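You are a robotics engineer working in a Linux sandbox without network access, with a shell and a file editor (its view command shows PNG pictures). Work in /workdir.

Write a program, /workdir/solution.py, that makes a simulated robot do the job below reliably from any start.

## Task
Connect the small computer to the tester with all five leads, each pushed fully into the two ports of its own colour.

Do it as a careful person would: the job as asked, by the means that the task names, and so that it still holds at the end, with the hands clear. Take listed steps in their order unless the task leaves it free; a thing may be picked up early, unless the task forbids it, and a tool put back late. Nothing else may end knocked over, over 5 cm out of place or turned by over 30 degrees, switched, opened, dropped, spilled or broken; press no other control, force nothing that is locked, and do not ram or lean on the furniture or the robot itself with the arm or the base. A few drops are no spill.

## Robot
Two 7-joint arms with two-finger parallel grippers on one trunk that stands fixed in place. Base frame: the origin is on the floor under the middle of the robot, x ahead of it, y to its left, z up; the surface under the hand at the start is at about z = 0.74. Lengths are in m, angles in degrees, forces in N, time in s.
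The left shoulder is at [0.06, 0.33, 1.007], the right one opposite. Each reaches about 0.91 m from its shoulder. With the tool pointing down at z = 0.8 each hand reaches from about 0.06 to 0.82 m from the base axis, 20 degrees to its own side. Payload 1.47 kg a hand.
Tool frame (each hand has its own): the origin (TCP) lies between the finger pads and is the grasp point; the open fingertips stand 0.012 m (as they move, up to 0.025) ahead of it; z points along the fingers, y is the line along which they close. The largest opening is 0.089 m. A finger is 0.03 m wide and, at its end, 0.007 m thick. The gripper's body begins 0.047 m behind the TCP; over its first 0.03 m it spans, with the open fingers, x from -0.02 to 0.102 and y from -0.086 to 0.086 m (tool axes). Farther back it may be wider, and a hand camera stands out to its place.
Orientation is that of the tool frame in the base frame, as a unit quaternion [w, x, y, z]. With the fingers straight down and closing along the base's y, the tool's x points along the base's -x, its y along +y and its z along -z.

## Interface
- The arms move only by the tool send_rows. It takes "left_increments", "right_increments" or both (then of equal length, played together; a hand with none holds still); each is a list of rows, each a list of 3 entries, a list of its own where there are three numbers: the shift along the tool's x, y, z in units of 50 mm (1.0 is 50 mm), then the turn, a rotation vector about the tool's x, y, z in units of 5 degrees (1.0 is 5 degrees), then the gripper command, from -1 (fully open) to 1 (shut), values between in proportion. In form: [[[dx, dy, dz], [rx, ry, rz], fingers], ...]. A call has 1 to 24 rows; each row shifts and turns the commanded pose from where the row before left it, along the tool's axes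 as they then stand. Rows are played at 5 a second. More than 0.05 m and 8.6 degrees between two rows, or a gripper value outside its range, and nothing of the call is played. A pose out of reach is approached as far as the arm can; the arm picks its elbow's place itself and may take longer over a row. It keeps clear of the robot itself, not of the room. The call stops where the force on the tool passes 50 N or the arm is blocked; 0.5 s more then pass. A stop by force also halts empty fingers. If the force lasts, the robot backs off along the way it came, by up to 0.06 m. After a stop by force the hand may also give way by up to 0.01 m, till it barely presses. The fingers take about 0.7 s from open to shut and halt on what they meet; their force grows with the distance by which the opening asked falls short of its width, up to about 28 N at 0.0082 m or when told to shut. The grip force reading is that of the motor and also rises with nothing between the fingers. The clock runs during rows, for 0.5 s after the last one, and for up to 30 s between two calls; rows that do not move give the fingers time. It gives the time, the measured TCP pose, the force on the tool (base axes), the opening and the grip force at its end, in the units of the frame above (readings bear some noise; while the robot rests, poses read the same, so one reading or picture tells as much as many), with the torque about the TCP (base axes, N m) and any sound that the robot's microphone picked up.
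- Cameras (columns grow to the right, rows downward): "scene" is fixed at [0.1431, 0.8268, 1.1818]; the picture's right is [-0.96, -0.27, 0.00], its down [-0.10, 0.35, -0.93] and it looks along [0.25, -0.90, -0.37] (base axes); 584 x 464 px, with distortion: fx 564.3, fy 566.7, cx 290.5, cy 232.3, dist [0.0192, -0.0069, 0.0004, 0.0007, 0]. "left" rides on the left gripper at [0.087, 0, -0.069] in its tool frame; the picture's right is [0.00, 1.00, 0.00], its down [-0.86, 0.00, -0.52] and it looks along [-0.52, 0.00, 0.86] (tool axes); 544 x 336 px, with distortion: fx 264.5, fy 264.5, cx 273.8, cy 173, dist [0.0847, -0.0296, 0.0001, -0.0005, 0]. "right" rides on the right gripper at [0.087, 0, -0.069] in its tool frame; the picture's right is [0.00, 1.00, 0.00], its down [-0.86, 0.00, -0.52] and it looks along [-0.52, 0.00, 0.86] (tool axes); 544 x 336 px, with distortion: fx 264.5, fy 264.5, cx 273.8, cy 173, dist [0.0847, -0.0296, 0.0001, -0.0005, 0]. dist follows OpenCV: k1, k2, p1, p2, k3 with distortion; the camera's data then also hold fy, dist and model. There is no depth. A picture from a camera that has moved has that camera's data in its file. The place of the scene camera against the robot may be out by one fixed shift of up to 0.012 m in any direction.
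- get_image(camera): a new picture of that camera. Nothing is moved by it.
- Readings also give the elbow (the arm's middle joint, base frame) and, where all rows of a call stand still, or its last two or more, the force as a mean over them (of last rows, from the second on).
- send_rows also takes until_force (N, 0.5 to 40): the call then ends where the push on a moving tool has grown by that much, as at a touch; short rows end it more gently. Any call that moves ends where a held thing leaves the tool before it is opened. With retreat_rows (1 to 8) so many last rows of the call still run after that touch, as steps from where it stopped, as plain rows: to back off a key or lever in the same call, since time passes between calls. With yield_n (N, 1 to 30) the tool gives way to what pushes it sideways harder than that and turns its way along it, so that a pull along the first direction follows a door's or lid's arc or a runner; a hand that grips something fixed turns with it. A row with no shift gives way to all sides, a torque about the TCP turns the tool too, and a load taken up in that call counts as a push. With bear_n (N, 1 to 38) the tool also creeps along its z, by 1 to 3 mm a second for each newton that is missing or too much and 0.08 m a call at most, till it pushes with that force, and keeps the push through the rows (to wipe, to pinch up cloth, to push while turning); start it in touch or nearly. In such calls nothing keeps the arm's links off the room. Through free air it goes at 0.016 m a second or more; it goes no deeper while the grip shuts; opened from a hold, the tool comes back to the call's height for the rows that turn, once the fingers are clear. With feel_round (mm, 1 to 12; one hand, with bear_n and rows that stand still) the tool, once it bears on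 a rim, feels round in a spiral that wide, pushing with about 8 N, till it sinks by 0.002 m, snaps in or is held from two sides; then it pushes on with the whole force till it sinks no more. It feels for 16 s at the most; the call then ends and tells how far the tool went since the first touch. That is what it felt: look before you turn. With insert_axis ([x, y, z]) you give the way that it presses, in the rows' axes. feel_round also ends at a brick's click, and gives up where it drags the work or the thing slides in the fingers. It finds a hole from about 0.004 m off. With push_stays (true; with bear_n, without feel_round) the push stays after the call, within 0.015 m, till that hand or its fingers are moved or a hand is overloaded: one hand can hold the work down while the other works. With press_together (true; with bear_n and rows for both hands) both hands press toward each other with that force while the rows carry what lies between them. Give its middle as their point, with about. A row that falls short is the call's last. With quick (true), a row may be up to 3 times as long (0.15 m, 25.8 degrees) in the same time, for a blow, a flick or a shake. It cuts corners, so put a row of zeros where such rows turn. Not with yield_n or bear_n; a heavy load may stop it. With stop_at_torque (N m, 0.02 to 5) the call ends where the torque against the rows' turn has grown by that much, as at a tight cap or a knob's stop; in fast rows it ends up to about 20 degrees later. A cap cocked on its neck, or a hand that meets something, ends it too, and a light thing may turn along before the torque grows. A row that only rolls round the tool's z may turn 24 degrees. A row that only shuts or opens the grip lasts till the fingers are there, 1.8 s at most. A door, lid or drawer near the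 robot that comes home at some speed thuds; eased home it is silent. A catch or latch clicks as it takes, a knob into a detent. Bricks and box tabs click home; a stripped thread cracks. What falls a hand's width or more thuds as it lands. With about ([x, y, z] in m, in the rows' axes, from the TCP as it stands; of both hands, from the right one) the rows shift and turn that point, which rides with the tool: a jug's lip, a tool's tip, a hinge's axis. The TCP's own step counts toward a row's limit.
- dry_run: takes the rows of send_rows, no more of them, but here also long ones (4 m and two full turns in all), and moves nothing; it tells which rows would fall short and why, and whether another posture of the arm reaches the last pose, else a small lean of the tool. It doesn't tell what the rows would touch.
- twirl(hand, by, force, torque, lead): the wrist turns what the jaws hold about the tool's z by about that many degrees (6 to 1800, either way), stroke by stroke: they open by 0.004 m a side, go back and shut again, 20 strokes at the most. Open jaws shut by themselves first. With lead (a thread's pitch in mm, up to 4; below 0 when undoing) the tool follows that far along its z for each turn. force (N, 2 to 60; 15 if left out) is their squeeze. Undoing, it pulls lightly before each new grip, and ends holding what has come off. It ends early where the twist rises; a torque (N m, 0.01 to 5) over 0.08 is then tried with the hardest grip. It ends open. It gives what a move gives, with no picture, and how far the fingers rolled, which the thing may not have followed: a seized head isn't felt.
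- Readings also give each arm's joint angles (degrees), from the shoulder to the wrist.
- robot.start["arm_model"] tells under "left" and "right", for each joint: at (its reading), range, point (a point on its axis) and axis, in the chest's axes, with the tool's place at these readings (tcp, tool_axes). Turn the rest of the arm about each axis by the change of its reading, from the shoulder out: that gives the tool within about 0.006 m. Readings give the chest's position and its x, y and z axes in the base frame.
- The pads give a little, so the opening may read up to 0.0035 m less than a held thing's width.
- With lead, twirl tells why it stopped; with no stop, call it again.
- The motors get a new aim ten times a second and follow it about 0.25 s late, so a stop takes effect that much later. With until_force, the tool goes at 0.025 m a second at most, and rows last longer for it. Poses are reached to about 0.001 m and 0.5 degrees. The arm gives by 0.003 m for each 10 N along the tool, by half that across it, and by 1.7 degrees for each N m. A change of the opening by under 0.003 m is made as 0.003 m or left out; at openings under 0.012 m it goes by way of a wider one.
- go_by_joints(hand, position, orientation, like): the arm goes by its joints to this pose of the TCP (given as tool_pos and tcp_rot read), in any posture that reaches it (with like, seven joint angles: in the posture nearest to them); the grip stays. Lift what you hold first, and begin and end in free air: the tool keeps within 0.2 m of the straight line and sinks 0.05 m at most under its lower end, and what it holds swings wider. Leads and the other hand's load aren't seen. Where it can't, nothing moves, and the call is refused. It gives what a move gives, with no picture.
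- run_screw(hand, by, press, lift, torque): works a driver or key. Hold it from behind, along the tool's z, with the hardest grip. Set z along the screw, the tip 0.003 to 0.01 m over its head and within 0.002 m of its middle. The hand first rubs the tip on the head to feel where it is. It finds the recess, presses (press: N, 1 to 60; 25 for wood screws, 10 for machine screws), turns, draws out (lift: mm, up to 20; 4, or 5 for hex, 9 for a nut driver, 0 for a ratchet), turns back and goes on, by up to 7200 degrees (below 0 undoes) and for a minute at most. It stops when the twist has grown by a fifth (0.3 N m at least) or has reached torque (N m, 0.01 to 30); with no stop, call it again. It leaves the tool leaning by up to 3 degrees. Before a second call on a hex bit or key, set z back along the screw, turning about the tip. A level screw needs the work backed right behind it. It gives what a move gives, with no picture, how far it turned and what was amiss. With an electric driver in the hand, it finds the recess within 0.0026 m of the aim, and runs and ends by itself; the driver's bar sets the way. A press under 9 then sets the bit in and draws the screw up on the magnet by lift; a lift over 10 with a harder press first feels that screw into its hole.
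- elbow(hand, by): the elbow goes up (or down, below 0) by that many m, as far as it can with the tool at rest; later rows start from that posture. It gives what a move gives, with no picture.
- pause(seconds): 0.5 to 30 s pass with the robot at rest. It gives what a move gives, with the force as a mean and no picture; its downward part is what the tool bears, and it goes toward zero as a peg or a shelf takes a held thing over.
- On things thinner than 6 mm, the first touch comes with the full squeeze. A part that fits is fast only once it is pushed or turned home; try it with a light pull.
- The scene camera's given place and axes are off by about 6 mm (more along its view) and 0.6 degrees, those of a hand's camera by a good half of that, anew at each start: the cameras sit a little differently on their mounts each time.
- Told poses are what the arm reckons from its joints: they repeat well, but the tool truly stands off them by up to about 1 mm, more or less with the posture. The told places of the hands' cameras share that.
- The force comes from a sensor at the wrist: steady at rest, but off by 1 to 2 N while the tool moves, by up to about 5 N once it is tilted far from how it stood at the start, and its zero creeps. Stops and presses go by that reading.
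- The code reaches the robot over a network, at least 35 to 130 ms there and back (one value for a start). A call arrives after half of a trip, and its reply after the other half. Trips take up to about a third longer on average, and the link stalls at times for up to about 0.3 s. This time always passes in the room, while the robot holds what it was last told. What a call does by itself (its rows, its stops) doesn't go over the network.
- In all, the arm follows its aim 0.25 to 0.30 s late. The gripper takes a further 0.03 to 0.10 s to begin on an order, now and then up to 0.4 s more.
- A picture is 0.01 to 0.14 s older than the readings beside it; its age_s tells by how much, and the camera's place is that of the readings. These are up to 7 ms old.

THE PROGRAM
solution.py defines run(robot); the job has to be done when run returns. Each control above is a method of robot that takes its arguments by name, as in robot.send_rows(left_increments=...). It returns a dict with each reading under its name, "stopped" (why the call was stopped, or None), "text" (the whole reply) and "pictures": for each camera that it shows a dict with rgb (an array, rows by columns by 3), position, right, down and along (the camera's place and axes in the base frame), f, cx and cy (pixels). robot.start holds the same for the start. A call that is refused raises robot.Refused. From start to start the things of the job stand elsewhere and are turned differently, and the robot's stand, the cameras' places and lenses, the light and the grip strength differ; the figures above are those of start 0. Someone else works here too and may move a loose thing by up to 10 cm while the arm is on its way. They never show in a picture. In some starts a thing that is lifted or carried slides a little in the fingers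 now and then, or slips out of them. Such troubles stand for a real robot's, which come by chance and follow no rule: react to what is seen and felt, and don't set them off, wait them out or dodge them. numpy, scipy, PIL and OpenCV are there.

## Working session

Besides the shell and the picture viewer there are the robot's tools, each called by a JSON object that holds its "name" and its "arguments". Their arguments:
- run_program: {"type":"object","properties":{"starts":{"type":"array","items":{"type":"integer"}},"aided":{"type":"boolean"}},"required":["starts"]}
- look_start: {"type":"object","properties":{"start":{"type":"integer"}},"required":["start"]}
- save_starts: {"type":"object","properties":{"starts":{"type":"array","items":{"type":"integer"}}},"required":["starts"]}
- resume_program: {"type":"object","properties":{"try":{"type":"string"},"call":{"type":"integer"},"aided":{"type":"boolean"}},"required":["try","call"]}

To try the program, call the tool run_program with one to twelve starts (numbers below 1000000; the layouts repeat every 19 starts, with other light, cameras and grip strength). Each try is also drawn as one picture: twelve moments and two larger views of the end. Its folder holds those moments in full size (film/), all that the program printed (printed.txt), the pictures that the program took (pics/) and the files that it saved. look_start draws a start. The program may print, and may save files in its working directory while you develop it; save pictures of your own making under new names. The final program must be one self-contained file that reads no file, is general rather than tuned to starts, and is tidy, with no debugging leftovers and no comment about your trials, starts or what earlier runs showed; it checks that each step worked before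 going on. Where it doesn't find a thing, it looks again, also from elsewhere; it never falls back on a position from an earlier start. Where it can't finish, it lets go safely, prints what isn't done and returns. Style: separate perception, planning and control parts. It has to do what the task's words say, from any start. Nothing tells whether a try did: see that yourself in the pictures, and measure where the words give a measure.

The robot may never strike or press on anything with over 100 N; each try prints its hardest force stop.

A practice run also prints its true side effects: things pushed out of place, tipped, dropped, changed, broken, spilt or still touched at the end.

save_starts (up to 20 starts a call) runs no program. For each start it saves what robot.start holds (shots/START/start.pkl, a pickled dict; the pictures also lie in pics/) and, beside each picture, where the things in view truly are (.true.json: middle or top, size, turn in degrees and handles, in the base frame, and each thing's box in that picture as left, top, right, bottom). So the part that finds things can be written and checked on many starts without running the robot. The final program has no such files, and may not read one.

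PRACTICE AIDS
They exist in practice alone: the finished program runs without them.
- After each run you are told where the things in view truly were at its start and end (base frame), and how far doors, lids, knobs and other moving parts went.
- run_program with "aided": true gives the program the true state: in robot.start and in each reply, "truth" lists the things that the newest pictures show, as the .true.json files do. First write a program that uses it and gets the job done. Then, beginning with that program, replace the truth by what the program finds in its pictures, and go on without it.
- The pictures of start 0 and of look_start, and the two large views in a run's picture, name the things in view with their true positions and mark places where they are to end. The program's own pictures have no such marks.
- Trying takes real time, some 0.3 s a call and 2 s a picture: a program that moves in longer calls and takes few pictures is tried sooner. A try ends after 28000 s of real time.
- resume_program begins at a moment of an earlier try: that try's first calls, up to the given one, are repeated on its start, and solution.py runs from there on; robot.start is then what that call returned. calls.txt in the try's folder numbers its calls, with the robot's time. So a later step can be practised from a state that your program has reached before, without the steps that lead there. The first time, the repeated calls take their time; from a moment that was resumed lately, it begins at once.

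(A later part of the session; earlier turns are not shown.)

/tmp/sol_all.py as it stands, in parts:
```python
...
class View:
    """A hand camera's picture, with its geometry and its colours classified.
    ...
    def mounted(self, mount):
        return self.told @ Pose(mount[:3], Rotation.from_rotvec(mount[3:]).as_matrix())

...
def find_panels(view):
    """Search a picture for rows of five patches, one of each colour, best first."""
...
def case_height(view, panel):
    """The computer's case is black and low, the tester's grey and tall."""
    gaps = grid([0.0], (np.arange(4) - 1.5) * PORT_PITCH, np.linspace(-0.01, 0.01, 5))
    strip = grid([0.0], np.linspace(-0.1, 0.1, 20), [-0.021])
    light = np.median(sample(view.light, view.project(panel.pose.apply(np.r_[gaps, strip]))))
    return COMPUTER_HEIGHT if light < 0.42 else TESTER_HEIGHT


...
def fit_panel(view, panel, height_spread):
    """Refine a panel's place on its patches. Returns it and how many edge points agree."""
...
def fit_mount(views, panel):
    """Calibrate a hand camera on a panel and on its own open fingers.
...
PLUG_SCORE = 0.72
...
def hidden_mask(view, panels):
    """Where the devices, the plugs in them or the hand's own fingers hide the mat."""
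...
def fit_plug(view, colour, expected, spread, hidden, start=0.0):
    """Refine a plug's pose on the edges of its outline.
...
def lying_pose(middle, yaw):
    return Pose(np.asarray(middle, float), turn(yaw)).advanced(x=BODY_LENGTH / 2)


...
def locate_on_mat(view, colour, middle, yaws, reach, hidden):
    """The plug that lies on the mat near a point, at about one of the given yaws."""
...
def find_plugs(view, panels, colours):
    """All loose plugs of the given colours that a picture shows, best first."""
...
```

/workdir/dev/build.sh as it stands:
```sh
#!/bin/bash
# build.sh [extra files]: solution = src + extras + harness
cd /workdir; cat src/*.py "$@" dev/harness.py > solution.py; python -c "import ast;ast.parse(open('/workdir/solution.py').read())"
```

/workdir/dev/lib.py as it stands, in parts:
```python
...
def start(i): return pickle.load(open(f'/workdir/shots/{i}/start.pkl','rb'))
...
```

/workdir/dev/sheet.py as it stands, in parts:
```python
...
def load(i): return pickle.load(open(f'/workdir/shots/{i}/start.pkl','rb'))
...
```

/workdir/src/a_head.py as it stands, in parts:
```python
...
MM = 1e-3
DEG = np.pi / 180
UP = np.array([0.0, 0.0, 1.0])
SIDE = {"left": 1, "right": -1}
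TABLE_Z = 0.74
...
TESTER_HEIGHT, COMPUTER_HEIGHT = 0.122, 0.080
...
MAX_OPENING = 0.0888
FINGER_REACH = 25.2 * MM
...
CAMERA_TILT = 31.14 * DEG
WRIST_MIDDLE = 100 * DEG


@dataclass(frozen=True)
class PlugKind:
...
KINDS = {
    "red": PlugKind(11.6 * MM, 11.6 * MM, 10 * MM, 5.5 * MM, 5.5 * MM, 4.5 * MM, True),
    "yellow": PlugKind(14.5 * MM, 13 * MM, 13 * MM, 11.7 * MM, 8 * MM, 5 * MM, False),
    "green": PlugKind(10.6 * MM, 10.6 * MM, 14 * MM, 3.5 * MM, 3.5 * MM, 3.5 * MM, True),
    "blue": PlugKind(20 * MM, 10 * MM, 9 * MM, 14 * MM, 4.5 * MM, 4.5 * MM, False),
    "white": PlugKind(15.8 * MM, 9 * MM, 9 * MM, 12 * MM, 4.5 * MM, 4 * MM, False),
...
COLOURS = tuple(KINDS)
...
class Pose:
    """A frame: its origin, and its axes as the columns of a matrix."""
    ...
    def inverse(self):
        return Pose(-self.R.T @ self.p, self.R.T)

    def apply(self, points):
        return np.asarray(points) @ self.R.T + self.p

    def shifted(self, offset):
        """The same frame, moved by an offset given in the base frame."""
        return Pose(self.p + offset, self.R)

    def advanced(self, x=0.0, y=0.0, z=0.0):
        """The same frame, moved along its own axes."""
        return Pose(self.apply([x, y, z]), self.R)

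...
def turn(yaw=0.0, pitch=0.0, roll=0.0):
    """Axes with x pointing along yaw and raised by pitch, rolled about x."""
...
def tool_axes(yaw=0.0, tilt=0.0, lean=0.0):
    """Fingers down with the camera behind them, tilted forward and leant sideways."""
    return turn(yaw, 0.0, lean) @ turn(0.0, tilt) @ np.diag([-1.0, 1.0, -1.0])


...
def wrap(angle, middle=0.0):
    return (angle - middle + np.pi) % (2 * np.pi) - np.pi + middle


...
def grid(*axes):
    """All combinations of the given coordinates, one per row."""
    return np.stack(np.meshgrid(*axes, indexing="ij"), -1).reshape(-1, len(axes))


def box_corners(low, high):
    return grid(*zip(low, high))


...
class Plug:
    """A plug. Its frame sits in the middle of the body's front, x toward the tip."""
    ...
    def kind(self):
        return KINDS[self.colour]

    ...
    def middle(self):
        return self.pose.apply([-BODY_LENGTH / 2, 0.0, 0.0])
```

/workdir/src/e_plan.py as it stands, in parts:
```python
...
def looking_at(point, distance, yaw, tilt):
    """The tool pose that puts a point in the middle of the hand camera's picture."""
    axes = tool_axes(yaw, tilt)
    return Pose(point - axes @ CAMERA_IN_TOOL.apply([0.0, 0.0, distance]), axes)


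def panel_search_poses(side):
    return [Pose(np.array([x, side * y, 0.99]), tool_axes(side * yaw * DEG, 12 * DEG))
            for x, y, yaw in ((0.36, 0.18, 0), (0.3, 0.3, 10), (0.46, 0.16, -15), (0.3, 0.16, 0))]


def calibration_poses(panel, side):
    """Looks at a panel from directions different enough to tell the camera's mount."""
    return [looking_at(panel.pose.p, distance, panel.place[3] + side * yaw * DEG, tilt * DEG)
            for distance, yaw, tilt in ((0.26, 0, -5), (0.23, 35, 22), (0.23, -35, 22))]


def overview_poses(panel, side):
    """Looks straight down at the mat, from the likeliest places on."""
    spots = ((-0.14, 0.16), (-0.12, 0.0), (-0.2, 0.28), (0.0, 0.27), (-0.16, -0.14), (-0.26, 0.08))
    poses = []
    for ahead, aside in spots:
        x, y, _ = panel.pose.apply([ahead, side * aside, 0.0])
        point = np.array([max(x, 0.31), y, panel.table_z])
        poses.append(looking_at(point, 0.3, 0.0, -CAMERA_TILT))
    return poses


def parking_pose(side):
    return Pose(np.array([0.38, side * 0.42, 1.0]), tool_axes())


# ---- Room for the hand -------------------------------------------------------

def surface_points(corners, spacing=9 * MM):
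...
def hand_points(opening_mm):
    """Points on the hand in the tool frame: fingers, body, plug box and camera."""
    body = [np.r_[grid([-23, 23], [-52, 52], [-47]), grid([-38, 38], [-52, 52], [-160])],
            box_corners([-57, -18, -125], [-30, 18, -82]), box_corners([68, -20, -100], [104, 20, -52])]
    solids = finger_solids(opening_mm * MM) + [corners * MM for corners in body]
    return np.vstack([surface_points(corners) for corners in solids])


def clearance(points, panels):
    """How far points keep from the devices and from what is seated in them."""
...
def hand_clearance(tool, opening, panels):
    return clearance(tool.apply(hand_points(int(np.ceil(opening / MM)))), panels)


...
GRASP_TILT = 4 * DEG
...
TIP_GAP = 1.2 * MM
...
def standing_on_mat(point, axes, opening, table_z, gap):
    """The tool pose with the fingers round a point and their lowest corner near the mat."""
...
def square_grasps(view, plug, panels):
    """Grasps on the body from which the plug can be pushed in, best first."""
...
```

View /workdir/dev/out/m.png

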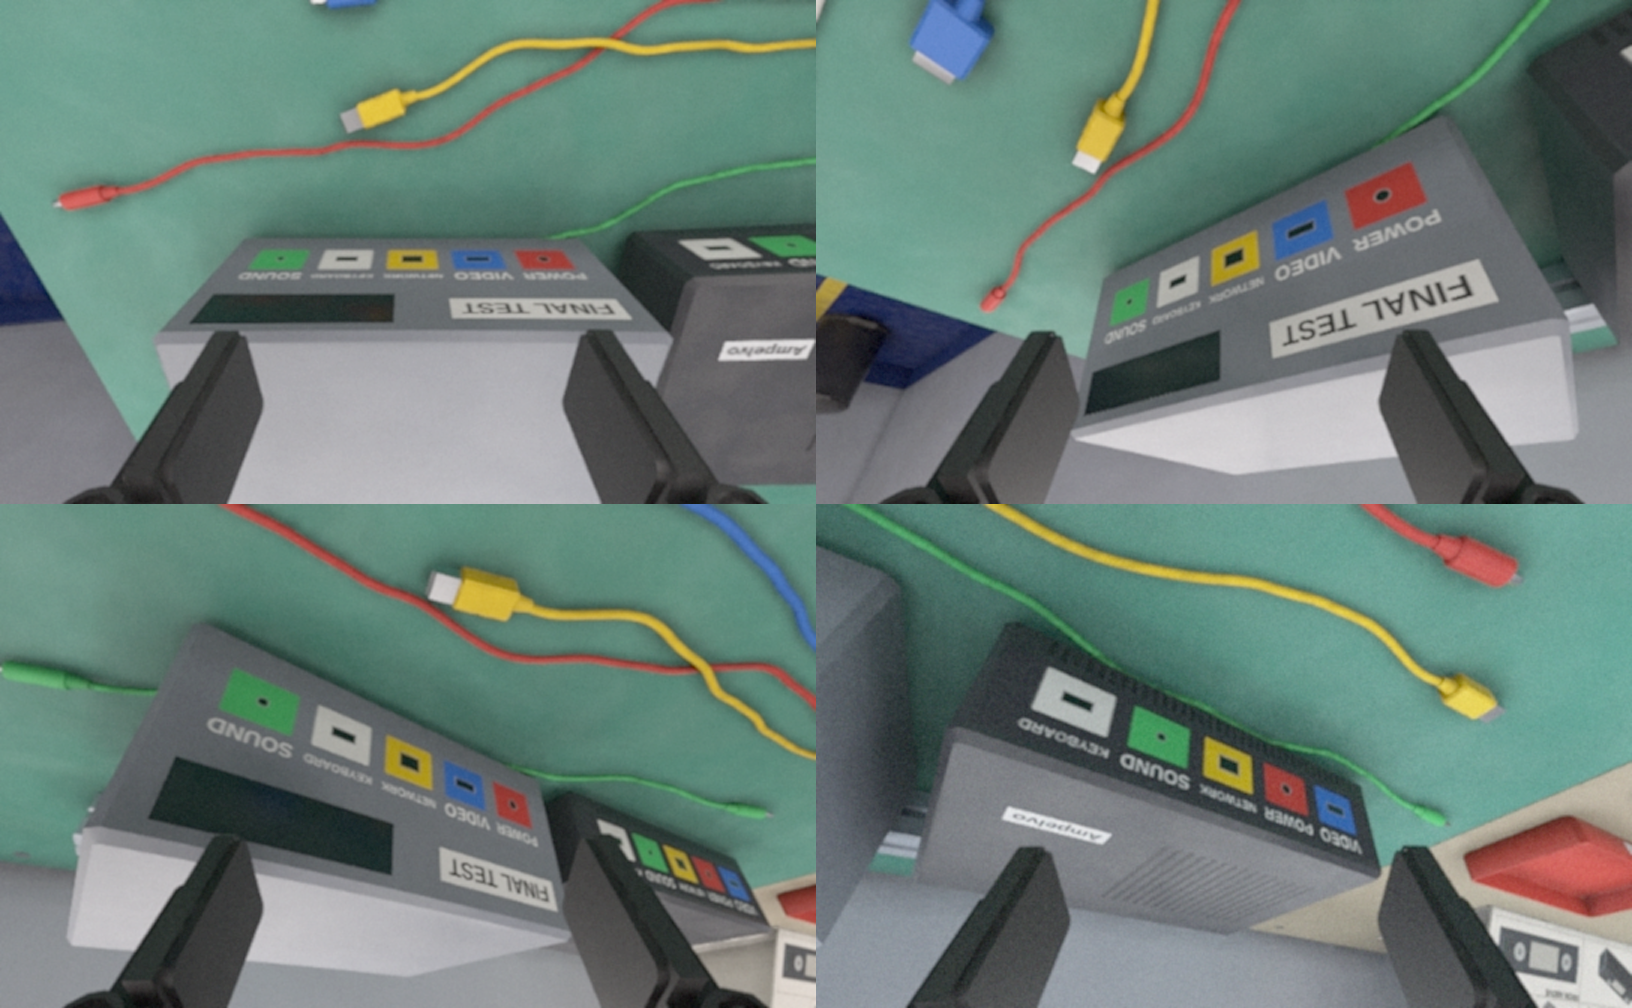

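```bash
cd /workdir && python - <<'EOF'
import re
p='src/e_plan.py'; s=open(p).read()
old=s[s.index('def overview_poses'):s.index('# ---- Room for the hand')]
new='''def overview_poses(panel, side):
    """Looks down at the mat, from the likeliest places on."""
    spots = ((-0.13, 0.1), (-0.24, 0.22), (-0.02, 0.27), (-0.16, -0.12), (-0.3, 0.0))
    poses = []
    for ahead, aside in spots:
        x, y, _ = panel.pose.apply([ahead, side * aside, 0.0])
        point = np.array([max(x, 0.33), y, panel.table_z])
        bearing = np.arctan2(side * y - SHOULDER[1], x - SHOULDER[0])
        poses.append(looking_at(point, 0.3, side * max(0.0, bearing + 20 * DEG), -22 * DEG))
    return poses


def parking_pose(side):
    return Pose(np.array([0.38, side * 0.42, 1.0]), tool_axes(side * 30 * DEG))


'''
s=s.replace(old,new)
s=s.replace('''    body = [np.r_[grid([-23, 23], [-52, 52], [-47]), grid([-38, 38], [-52, 52], [-160])],
            box_corners([-57, -18, -125], [-30, 18, -82]), box_corners([68, -20, -100], [104, 20, -52])]''',
'''    body = [box_corners([-21, -52, -77], [21, 52, -47]), box_corners([-38, -52, -160], [38, 52, -82]),
            box_corners([-57, -18, -125], [-30, 18, -82]), box_corners([68, -20, -100], [104, 20, -52])]''')
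s+='''
def centred_in_hand(tool, plug):
    """A plug's pose in the tool frame, once the fingers have closed on it."""
    held = tool.inverse() @ plug.pose
    ahead = held.R[:, 0] * [1, 0, 1] / np.hypot(held.R[0, 0], held.R[2, 0])
    across = np.array([0.0, 1.0, 0.0])
    return Pose(held.p * [1, 0, 1], np.c_[ahead, across, np.cross(ahead, across)])


# ---- Ways --------------------------------------------------------------------

SAFE_Z = TABLE_Z + TESTER_HEIGHT + 2 * FINGER_REACH


def between(start, end, side, step):
    """Poses from start to end; the yaw goes the way round that the wrist allows."""
    first, last = (wrap(pose.heading, side * WRIST_MIDDLE) for pose in (start, end))
    upright = turn(-first) @ start.R
    bend = Rotation.from_matrix(upright.T @ turn(-last) @ end.R).as_rotvec()
    angle = abs(last - first) + np.linalg.norm(bend)
    count = int(np.ceil(max(np.linalg.norm(end.p - start.p) / step, angle / (8.4 * DEG), 1)))
    return [Pose(start.p + share * (end.p - start.p),
                 turn(first + share * (last - first)) @ upright
                 @ Rotation.from_rotvec(share * bend).as_matrix())
            for share in np.arange(1, count + 1) / count]


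def raised(pose, z):
    """The pose, lifted to the height z if it is lower."""
    return pose.shifted(UP * max(z - pose.p[2], 0.0))


def way_over(start, end):
    """Waypoints that cross above everything on the table."""
    return [raised(start, SAFE_Z), raised(end, SAFE_Z), end]


def carrying_way(start, end, side, held, panels):
    """Waypoints for a hand with a plug: low if there is room, so that the cord stays slack."""
    points = np.r_[hand_points(20), held.apply([[14 * MM, 0, 0], [0, 0, 0], [-40 * MM, 0, 0]])]
    lifted = raised(start, end.p[2])
    drawn_back = lifted.shifted([min(end.p[0] - 0.02 - start.p[0], 0.0), 0.0, 0.0])
    needed = min(12 * MM, clearance(lifted.apply(points), panels) - MM)
    for way in ([lifted, end], [lifted, drawn_back, end]):
        poses = [pose for a, b in zip(way, way[1:]) for pose in between(a, b, side, 20 * MM)]
        if min(clearance(pose.apply(points), panels) for pose in poses) > needed:
            return way
    return way_over(start, end)


def close_look_pose(tool, opening, panels):
    """A look at a grasp from just above it, with the fingers out of the picture's way."""
    ahead = turn(tool.heading)[:, 0] * 45 * MM
    pose = tool.shifted(ahead + UP * 75 * MM)
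    return pose if hand_clearance(pose, opening, panels) > 10 * MM else raised(pose, SAFE_Z)


def before_port(port, kind, held, gap, above=0.0):
    """The tool pose that holds a plug in line with a port, its tip a gap from the panel."""
    return port.advanced(x=-kind.tip_length - gap, z=above) @ held.inverse()

'''
open(p,'w').write(s)
p='src/a_head.py'; s=open(p).read()
s=s.replace("WRIST_MIDDLE = 100 * DEG\n","WRIST_MIDDLE = 100 * DEG\nSHOULDER = np.array([0.06, 0.33])\nEASY_JOINTS = [20, -15, 0, 115, 0, 80, -130]\n")
open(p,'w').write(s)
EOF
cat > src/g_arm.py <<'EOF'

# ==============================================================================
# Control
# ==============================================================================

class Setback(Exception):
    """A step did not work out; the job goes on from a safe posture."""


class Arm:
    """One arm with its gripper and its camera."""

    def __init__(self, robot, hand):
        self.robot, self.hand, self.side = robot, hand, SIDE[hand]
        self.mount = np.zeros(6)
        self.opening = MAX_OPENING
        self.reading_offset = np.zeros(3)
        self._read(robot.start)
        self.first_view = self._view(robot.start)

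    def _read(self, reply):
        w, x, y, z = reply[f"{self.hand}_tcp_rot"]
        self.pose = Pose(np.array(reply[f"{self.hand}_tool_pos"]) + self.reading_offset,
                         Rotation.from_quat([x, y, z, w]).as_matrix())
        self.force = np.array(reply[f"{self.hand}_force"], float)
        self.width = reply[f"{self.hand}_width"]
        self.joints = list(reply[f"{self.hand}_joint angles"])
        self.heard = " ".join(line for line in reply["text"].splitlines() if line.startswith("heard"))

    def _view(self, reply):
        """A picture tells the tool's pose more finely than the readings do."""
        view = View(reply["pictures"][self.hand], self.mount, self.width)
        self.reading_offset = self.reading_offset + view.tool.p - self.pose.p
        self.aim = self.pose = view.tool
        return view

    def _send(self, poses, **options):
        """Play one row for each pose. Returns why the call was stopped, if it was."""
        fingers = float(np.clip(1 - 2 * self.opening / MAX_OPENING, -1, 1))
        rows = []
        for before, after in zip([self.aim] + poses, poses):
            step = before.inverse() @ after
            spin = Rotation.from_matrix(step.R).as_rotvec()
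            rows.append([np.round(step.p / 0.05, 6).tolist(),
                         np.round(spin / (5 * DEG), 6).tolist(), fingers])
        reply = self.robot.send_rows(**{f"{self.hand}_increments": rows}, **options)
        self._read(reply)
        self.aim = self.pose if reply["stopped"] or "bear_n" in options else poses[-1]
        return reply["stopped"]

    def look(self):
        return self._view(self.robot.get_image(camera=self.hand))

    def set_opening(self, opening):
        if opening != self.opening:
            self.opening = opening
            self._send([self.aim])

    def travel(self, *legs, **options):
        """Follow legs, each a pose and a speed. Returns why the arm stopped early, if it did."""
        poses = [self.aim]
        for end, speed in legs:
            if not np.allclose(np.c_[poses[-1].p, poses[-1].R], np.c_[end.p, end.R], atol=2e-4):
                poses += between(poses[-1], end, self.side, speed * ROW_TIME)
        poses = poses[1:] + poses[-1:]
        for first in range(0, len(poses), 24):
            stopped = self._send(poses[first:first + 24], **options)
            if stopped:
                return stopped
        return None

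    def move(self, *waypoints, speed=0.22):
        """Pass through waypoints on a way that has to be free."""
        stopped = self.travel(*((pose, speed) for pose in waypoints))
        if stopped or np.linalg.norm(self.pose.p - self.aim.p) > 6 * MM:
            self.aim = self.pose
            raise Setback(f"the {self.hand} arm fell short ({stopped or 'out of reach'})")

    def fly(self, pose):
        """Go to a pose, crossing above everything on the table."""
        self.move(*way_over(self.aim, pose))

    def lower(self, pose, way=UP, start=20 * MM):
        """Come down on a pose along a way, gently. Returns how far short a touch ended it."""
        self.move(pose.shifted(way * start))
        self.travel((pose.shifted(way * 6 * MM), 0.025), (pose, 0.01), until_force=5)
        return (self.aim.p - pose.p) @ way

    def press(self, direction, force):
        """Feel for a hole along a direction and push into it. Tells if something snapped in."""
        self._send([self.aim] * 4, bear_n=force, feel_round=4,
                   insert_axis=(self.aim.R.T @ direction).tolist())
        return "snap" in self.heard

    def unwind(self):
        """Change to an easy posture if the joints are wound up."""
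        if self.joints[6] > 100 or abs(self.joints[0]) > 100 or abs(self.joints[2]) > 80:
            self.move(raised(self.aim, 1.0))
            x, y, z, w = Rotation.from_matrix(self.aim.R).as_quat()
            try:
                self._read(self.robot.go_by_joints(hand=self.hand, position=self.aim.p.tolist(),
                                                   orientation=[w, x, y, z], like=EASY_JOINTS))
            except self.robot.Refused:
                return
            self.aim = self.pose

EOF
sed -i 's/^EASY_JOINTS = .*/&\nROW_TIME = 0.2/' src/a_head.py
cat > dev/e8.py <<'EOF'
def TT(robot): return robot.last['time_s']
def setup(robot):
    arms=[Arm(robot,h) for h in SIDE]
    panels=[]
    def note(view):
        for panel in find_panels(view):
            if all(np.linalg.norm(panel.place[:2]-o.place[:2])>0.15 for o in panels):
                place,n=fit_panel(view,panel,5*MM)
                if n>35: panels.append(replace(panel,place=place))
    for a in arms: note(a.first_view); a.unwind()
    for k in range(4):
        for a in arms:
            if len(panels)<2:
                a.move(panel_search_poses(a.side)[k]); robot.tag='search'; note(a.look())
    panels.sort(key=lambda p:-p.place[1])
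    arms[0].move(parking_pose(1))
    for a,p in list(zip(arms,panels))[::-1]:
        views=[]
        for pose in calibration_poses(p,a.side):
            a.move(pose); robot.tag='cal'; views.append(a.look())
        a.mount,p.place,n=fit_mount(views,p)
        views[-1].camera=views[-1].mounted(a.mount)
        p.height=case_height(views[-1],p)
        print(a.hand,p.place*[1e3,1e3,1e3,57.3],p.height,round(n,2))
        p.place[2]=0.78
        if a.side<0: a.fly(parking_pose(a.side))
    return arms,panels
def run(robot):
    arms,panels=setup(robot)
    robot.log.append(dict(tag='state',panels=[(p.place.copy(),p.colours,p.height) for p in panels],mounts=[a.mount for a in arms]))
    for a,p in zip(arms,panels):
        order=p.colours[::a.side]; bad=set()
        for attempt in range(7):
            left=[c for c in order if c not in p.seated and c not in bad]
            if not left: break
            try:
                best=None
                for pose in overview_poses(p,a.side):
                    a.opening=0.0
                    try: a.fly(pose)
                    except Setback as e: print(e)
                    robot.tag='over'; v=a.look()
                    c=[]
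                    for q in find_plugs(v,panels,left):
                        if q.colour not in panels[a.side>0].seated and a.side*(q.middle[1]+0.06+0.15*np.sin(q.pose.heading))<0: continue
                        g=square_grasps(v,q,panels)
                        if g and g[0].clutter<12: c.append((order.index(q.colour),g[0]))
                    if c: best=min(c,key=lambda x:x[0])[1]; break
                if best is None: print(a.hand,'nothing for',left); break
                col=best.plug.colour; kind=KINDS[col]
                a.opening=best.opening
                a.fly(close_look_pose(best.tool,best.opening,panels)); robot.tag='close '+col; v=a.look()
                q=locate_on_mat(v,col,best.plug.middle,best.plug.pose.heading+np.arange(-20,21,10)*DEG,12*MM,hidden_mask(v,panels))
                g=square_grasps(v,q,panels)
                if q.score<PLUG_SCORE or not g: print('lost',col,q.score); continue
                g=g[0]; a.set_opening(g.opening)
                short=a.lower(g.tool); F0=a.force.copy()
                a.set_opening(0.0)
                held=centred_in_hand(a.pose,q)
                msg=f'{a.hand[0]} {col} t{TT(robot):.0f} cl {g.clutter:.0f} short {short/MM:.1f} Fz {F0[2]:.0f} w {a.width/MM:.1f}'
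                if abs(a.width-kind.width)>1.2*MM: print(msg,'BAD GRIP'); a.set_opening(g.opening+4*MM); continue
                a.move(*carrying_way(a.aim,before_port(p.port(col),kind,held,90*MM,45*MM),a.side,held,panels),speed=0.1)
                robot.tag='A '+col; v=a.look(); robot.log[-1]['held']=(held.p,held.R); FA=a.force.copy()
                place,n=fit_panel(v,p,1*MM); msg+=f' | A {n} {(place-p.place)*[1e3,1e3,1e3,57.3]} F {np.linalg.norm(FA):.1f}'
                trial=replace(p,place=place if n>35 else p.place)
                a.move(before_port(trial.port(col),kind,held,50*MM),speed=0.08)
                robot.tag='B '+col; v=a.look(); robot.log[-1]['held']=(held.p,held.R)
                place,n=fit_panel(v,trial,1*MM); msg+=f' B {n} {(place-trial.place)*[1e3,1e3,1e3,57.3]}'
                if n>25: trial.place=place
                p.place[[0,1,3]]=trial.place[[0,1,3]]
                ch,ag=fit_plug(v,col,v.tool@held,np.array([2*MM,.3*MM,1.5*MM,.5*DEG,4*DEG,1*DEG]),np.zeros(v.shape,np.uint8))
                msg+=f' held {ch*[1e3,1e3,1e3,57.3,57.3,57.3]} {ag:.2f}'
                port=trial.port(col)
                a.move(before_port(port,kind,held,3.5*MM),speed=0.04)
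                ok=False
                for F in (14,19,25):
                    t=TT(robot); ok=a.press(port.R[:,0],F)
                    msg+=f' | {F}N {TT(robot)-t:.0f}s {(port.inverse()@a.pose@held).p/MM} {a.heard}'
                    if ok: break
                print(msg)
                if ok: p.seated.add(col)
                else: bad.add(col)
                a.set_opening(kind.width+7*MM)
                a.move(a.aim.shifted(UP*45*MM-port.R[:,0]*8*MM),speed=0.08)
            except Setback as e:
                print('setback',e); a.set_opening(0.03)
        a.fly(overview_poses(p,a.side)[0]); robot.tag='end'; a.look()
        a.fly(parking_pose(a.side))
    print(TT(robot),[sorted(p.seated) for p in panels])
EOF
dev/build.sh dev/e8.py && cd dev && python - <<'EOF'
from lib import *
D=pickle.load(open('out/over.pkl','rb')); ps=D[11][0]
for c in COLOURS:
    k=KINDS[c]; pl=Plug(c,lying_pose([.3,0,.74+k.height/2],0))
    tool=standing_on_mat(pl.pose.apply([-.021,0,0]),tool_axes(0,GRASP_TILT),k.width+.008,.74,TIP_GAP); held=centred_in_hand(tool,pl)
    T=before_port(ps[1].port(c),k,held,-k.tip_length); pts=T.apply(hand_points(int(k.width*1e3)))
    loc=ps[1].pose.inverse().apply(pts); hi=pts[:,2]>0.83
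    print(c,held.p*1e3,clearance(pts,ps)*1e3,clearance(pts[hi],ps)*1e3)
EOF
```

```text
red [-20.95   0.    22.96] 4.829321035606959 4.829321035606959
yellow [-20.95   0.    22.26] 4.780372267246424 4.780372267246424
green [-20.95   0.    23.46] 4.8642844415786595 4.8642844415786595
blue [-20.95   0.    23.76] 4.8852624851616895 4.8852624851616895
white [-20.95   0.    24.27] 4.920225891133501 4.920225891133501
```

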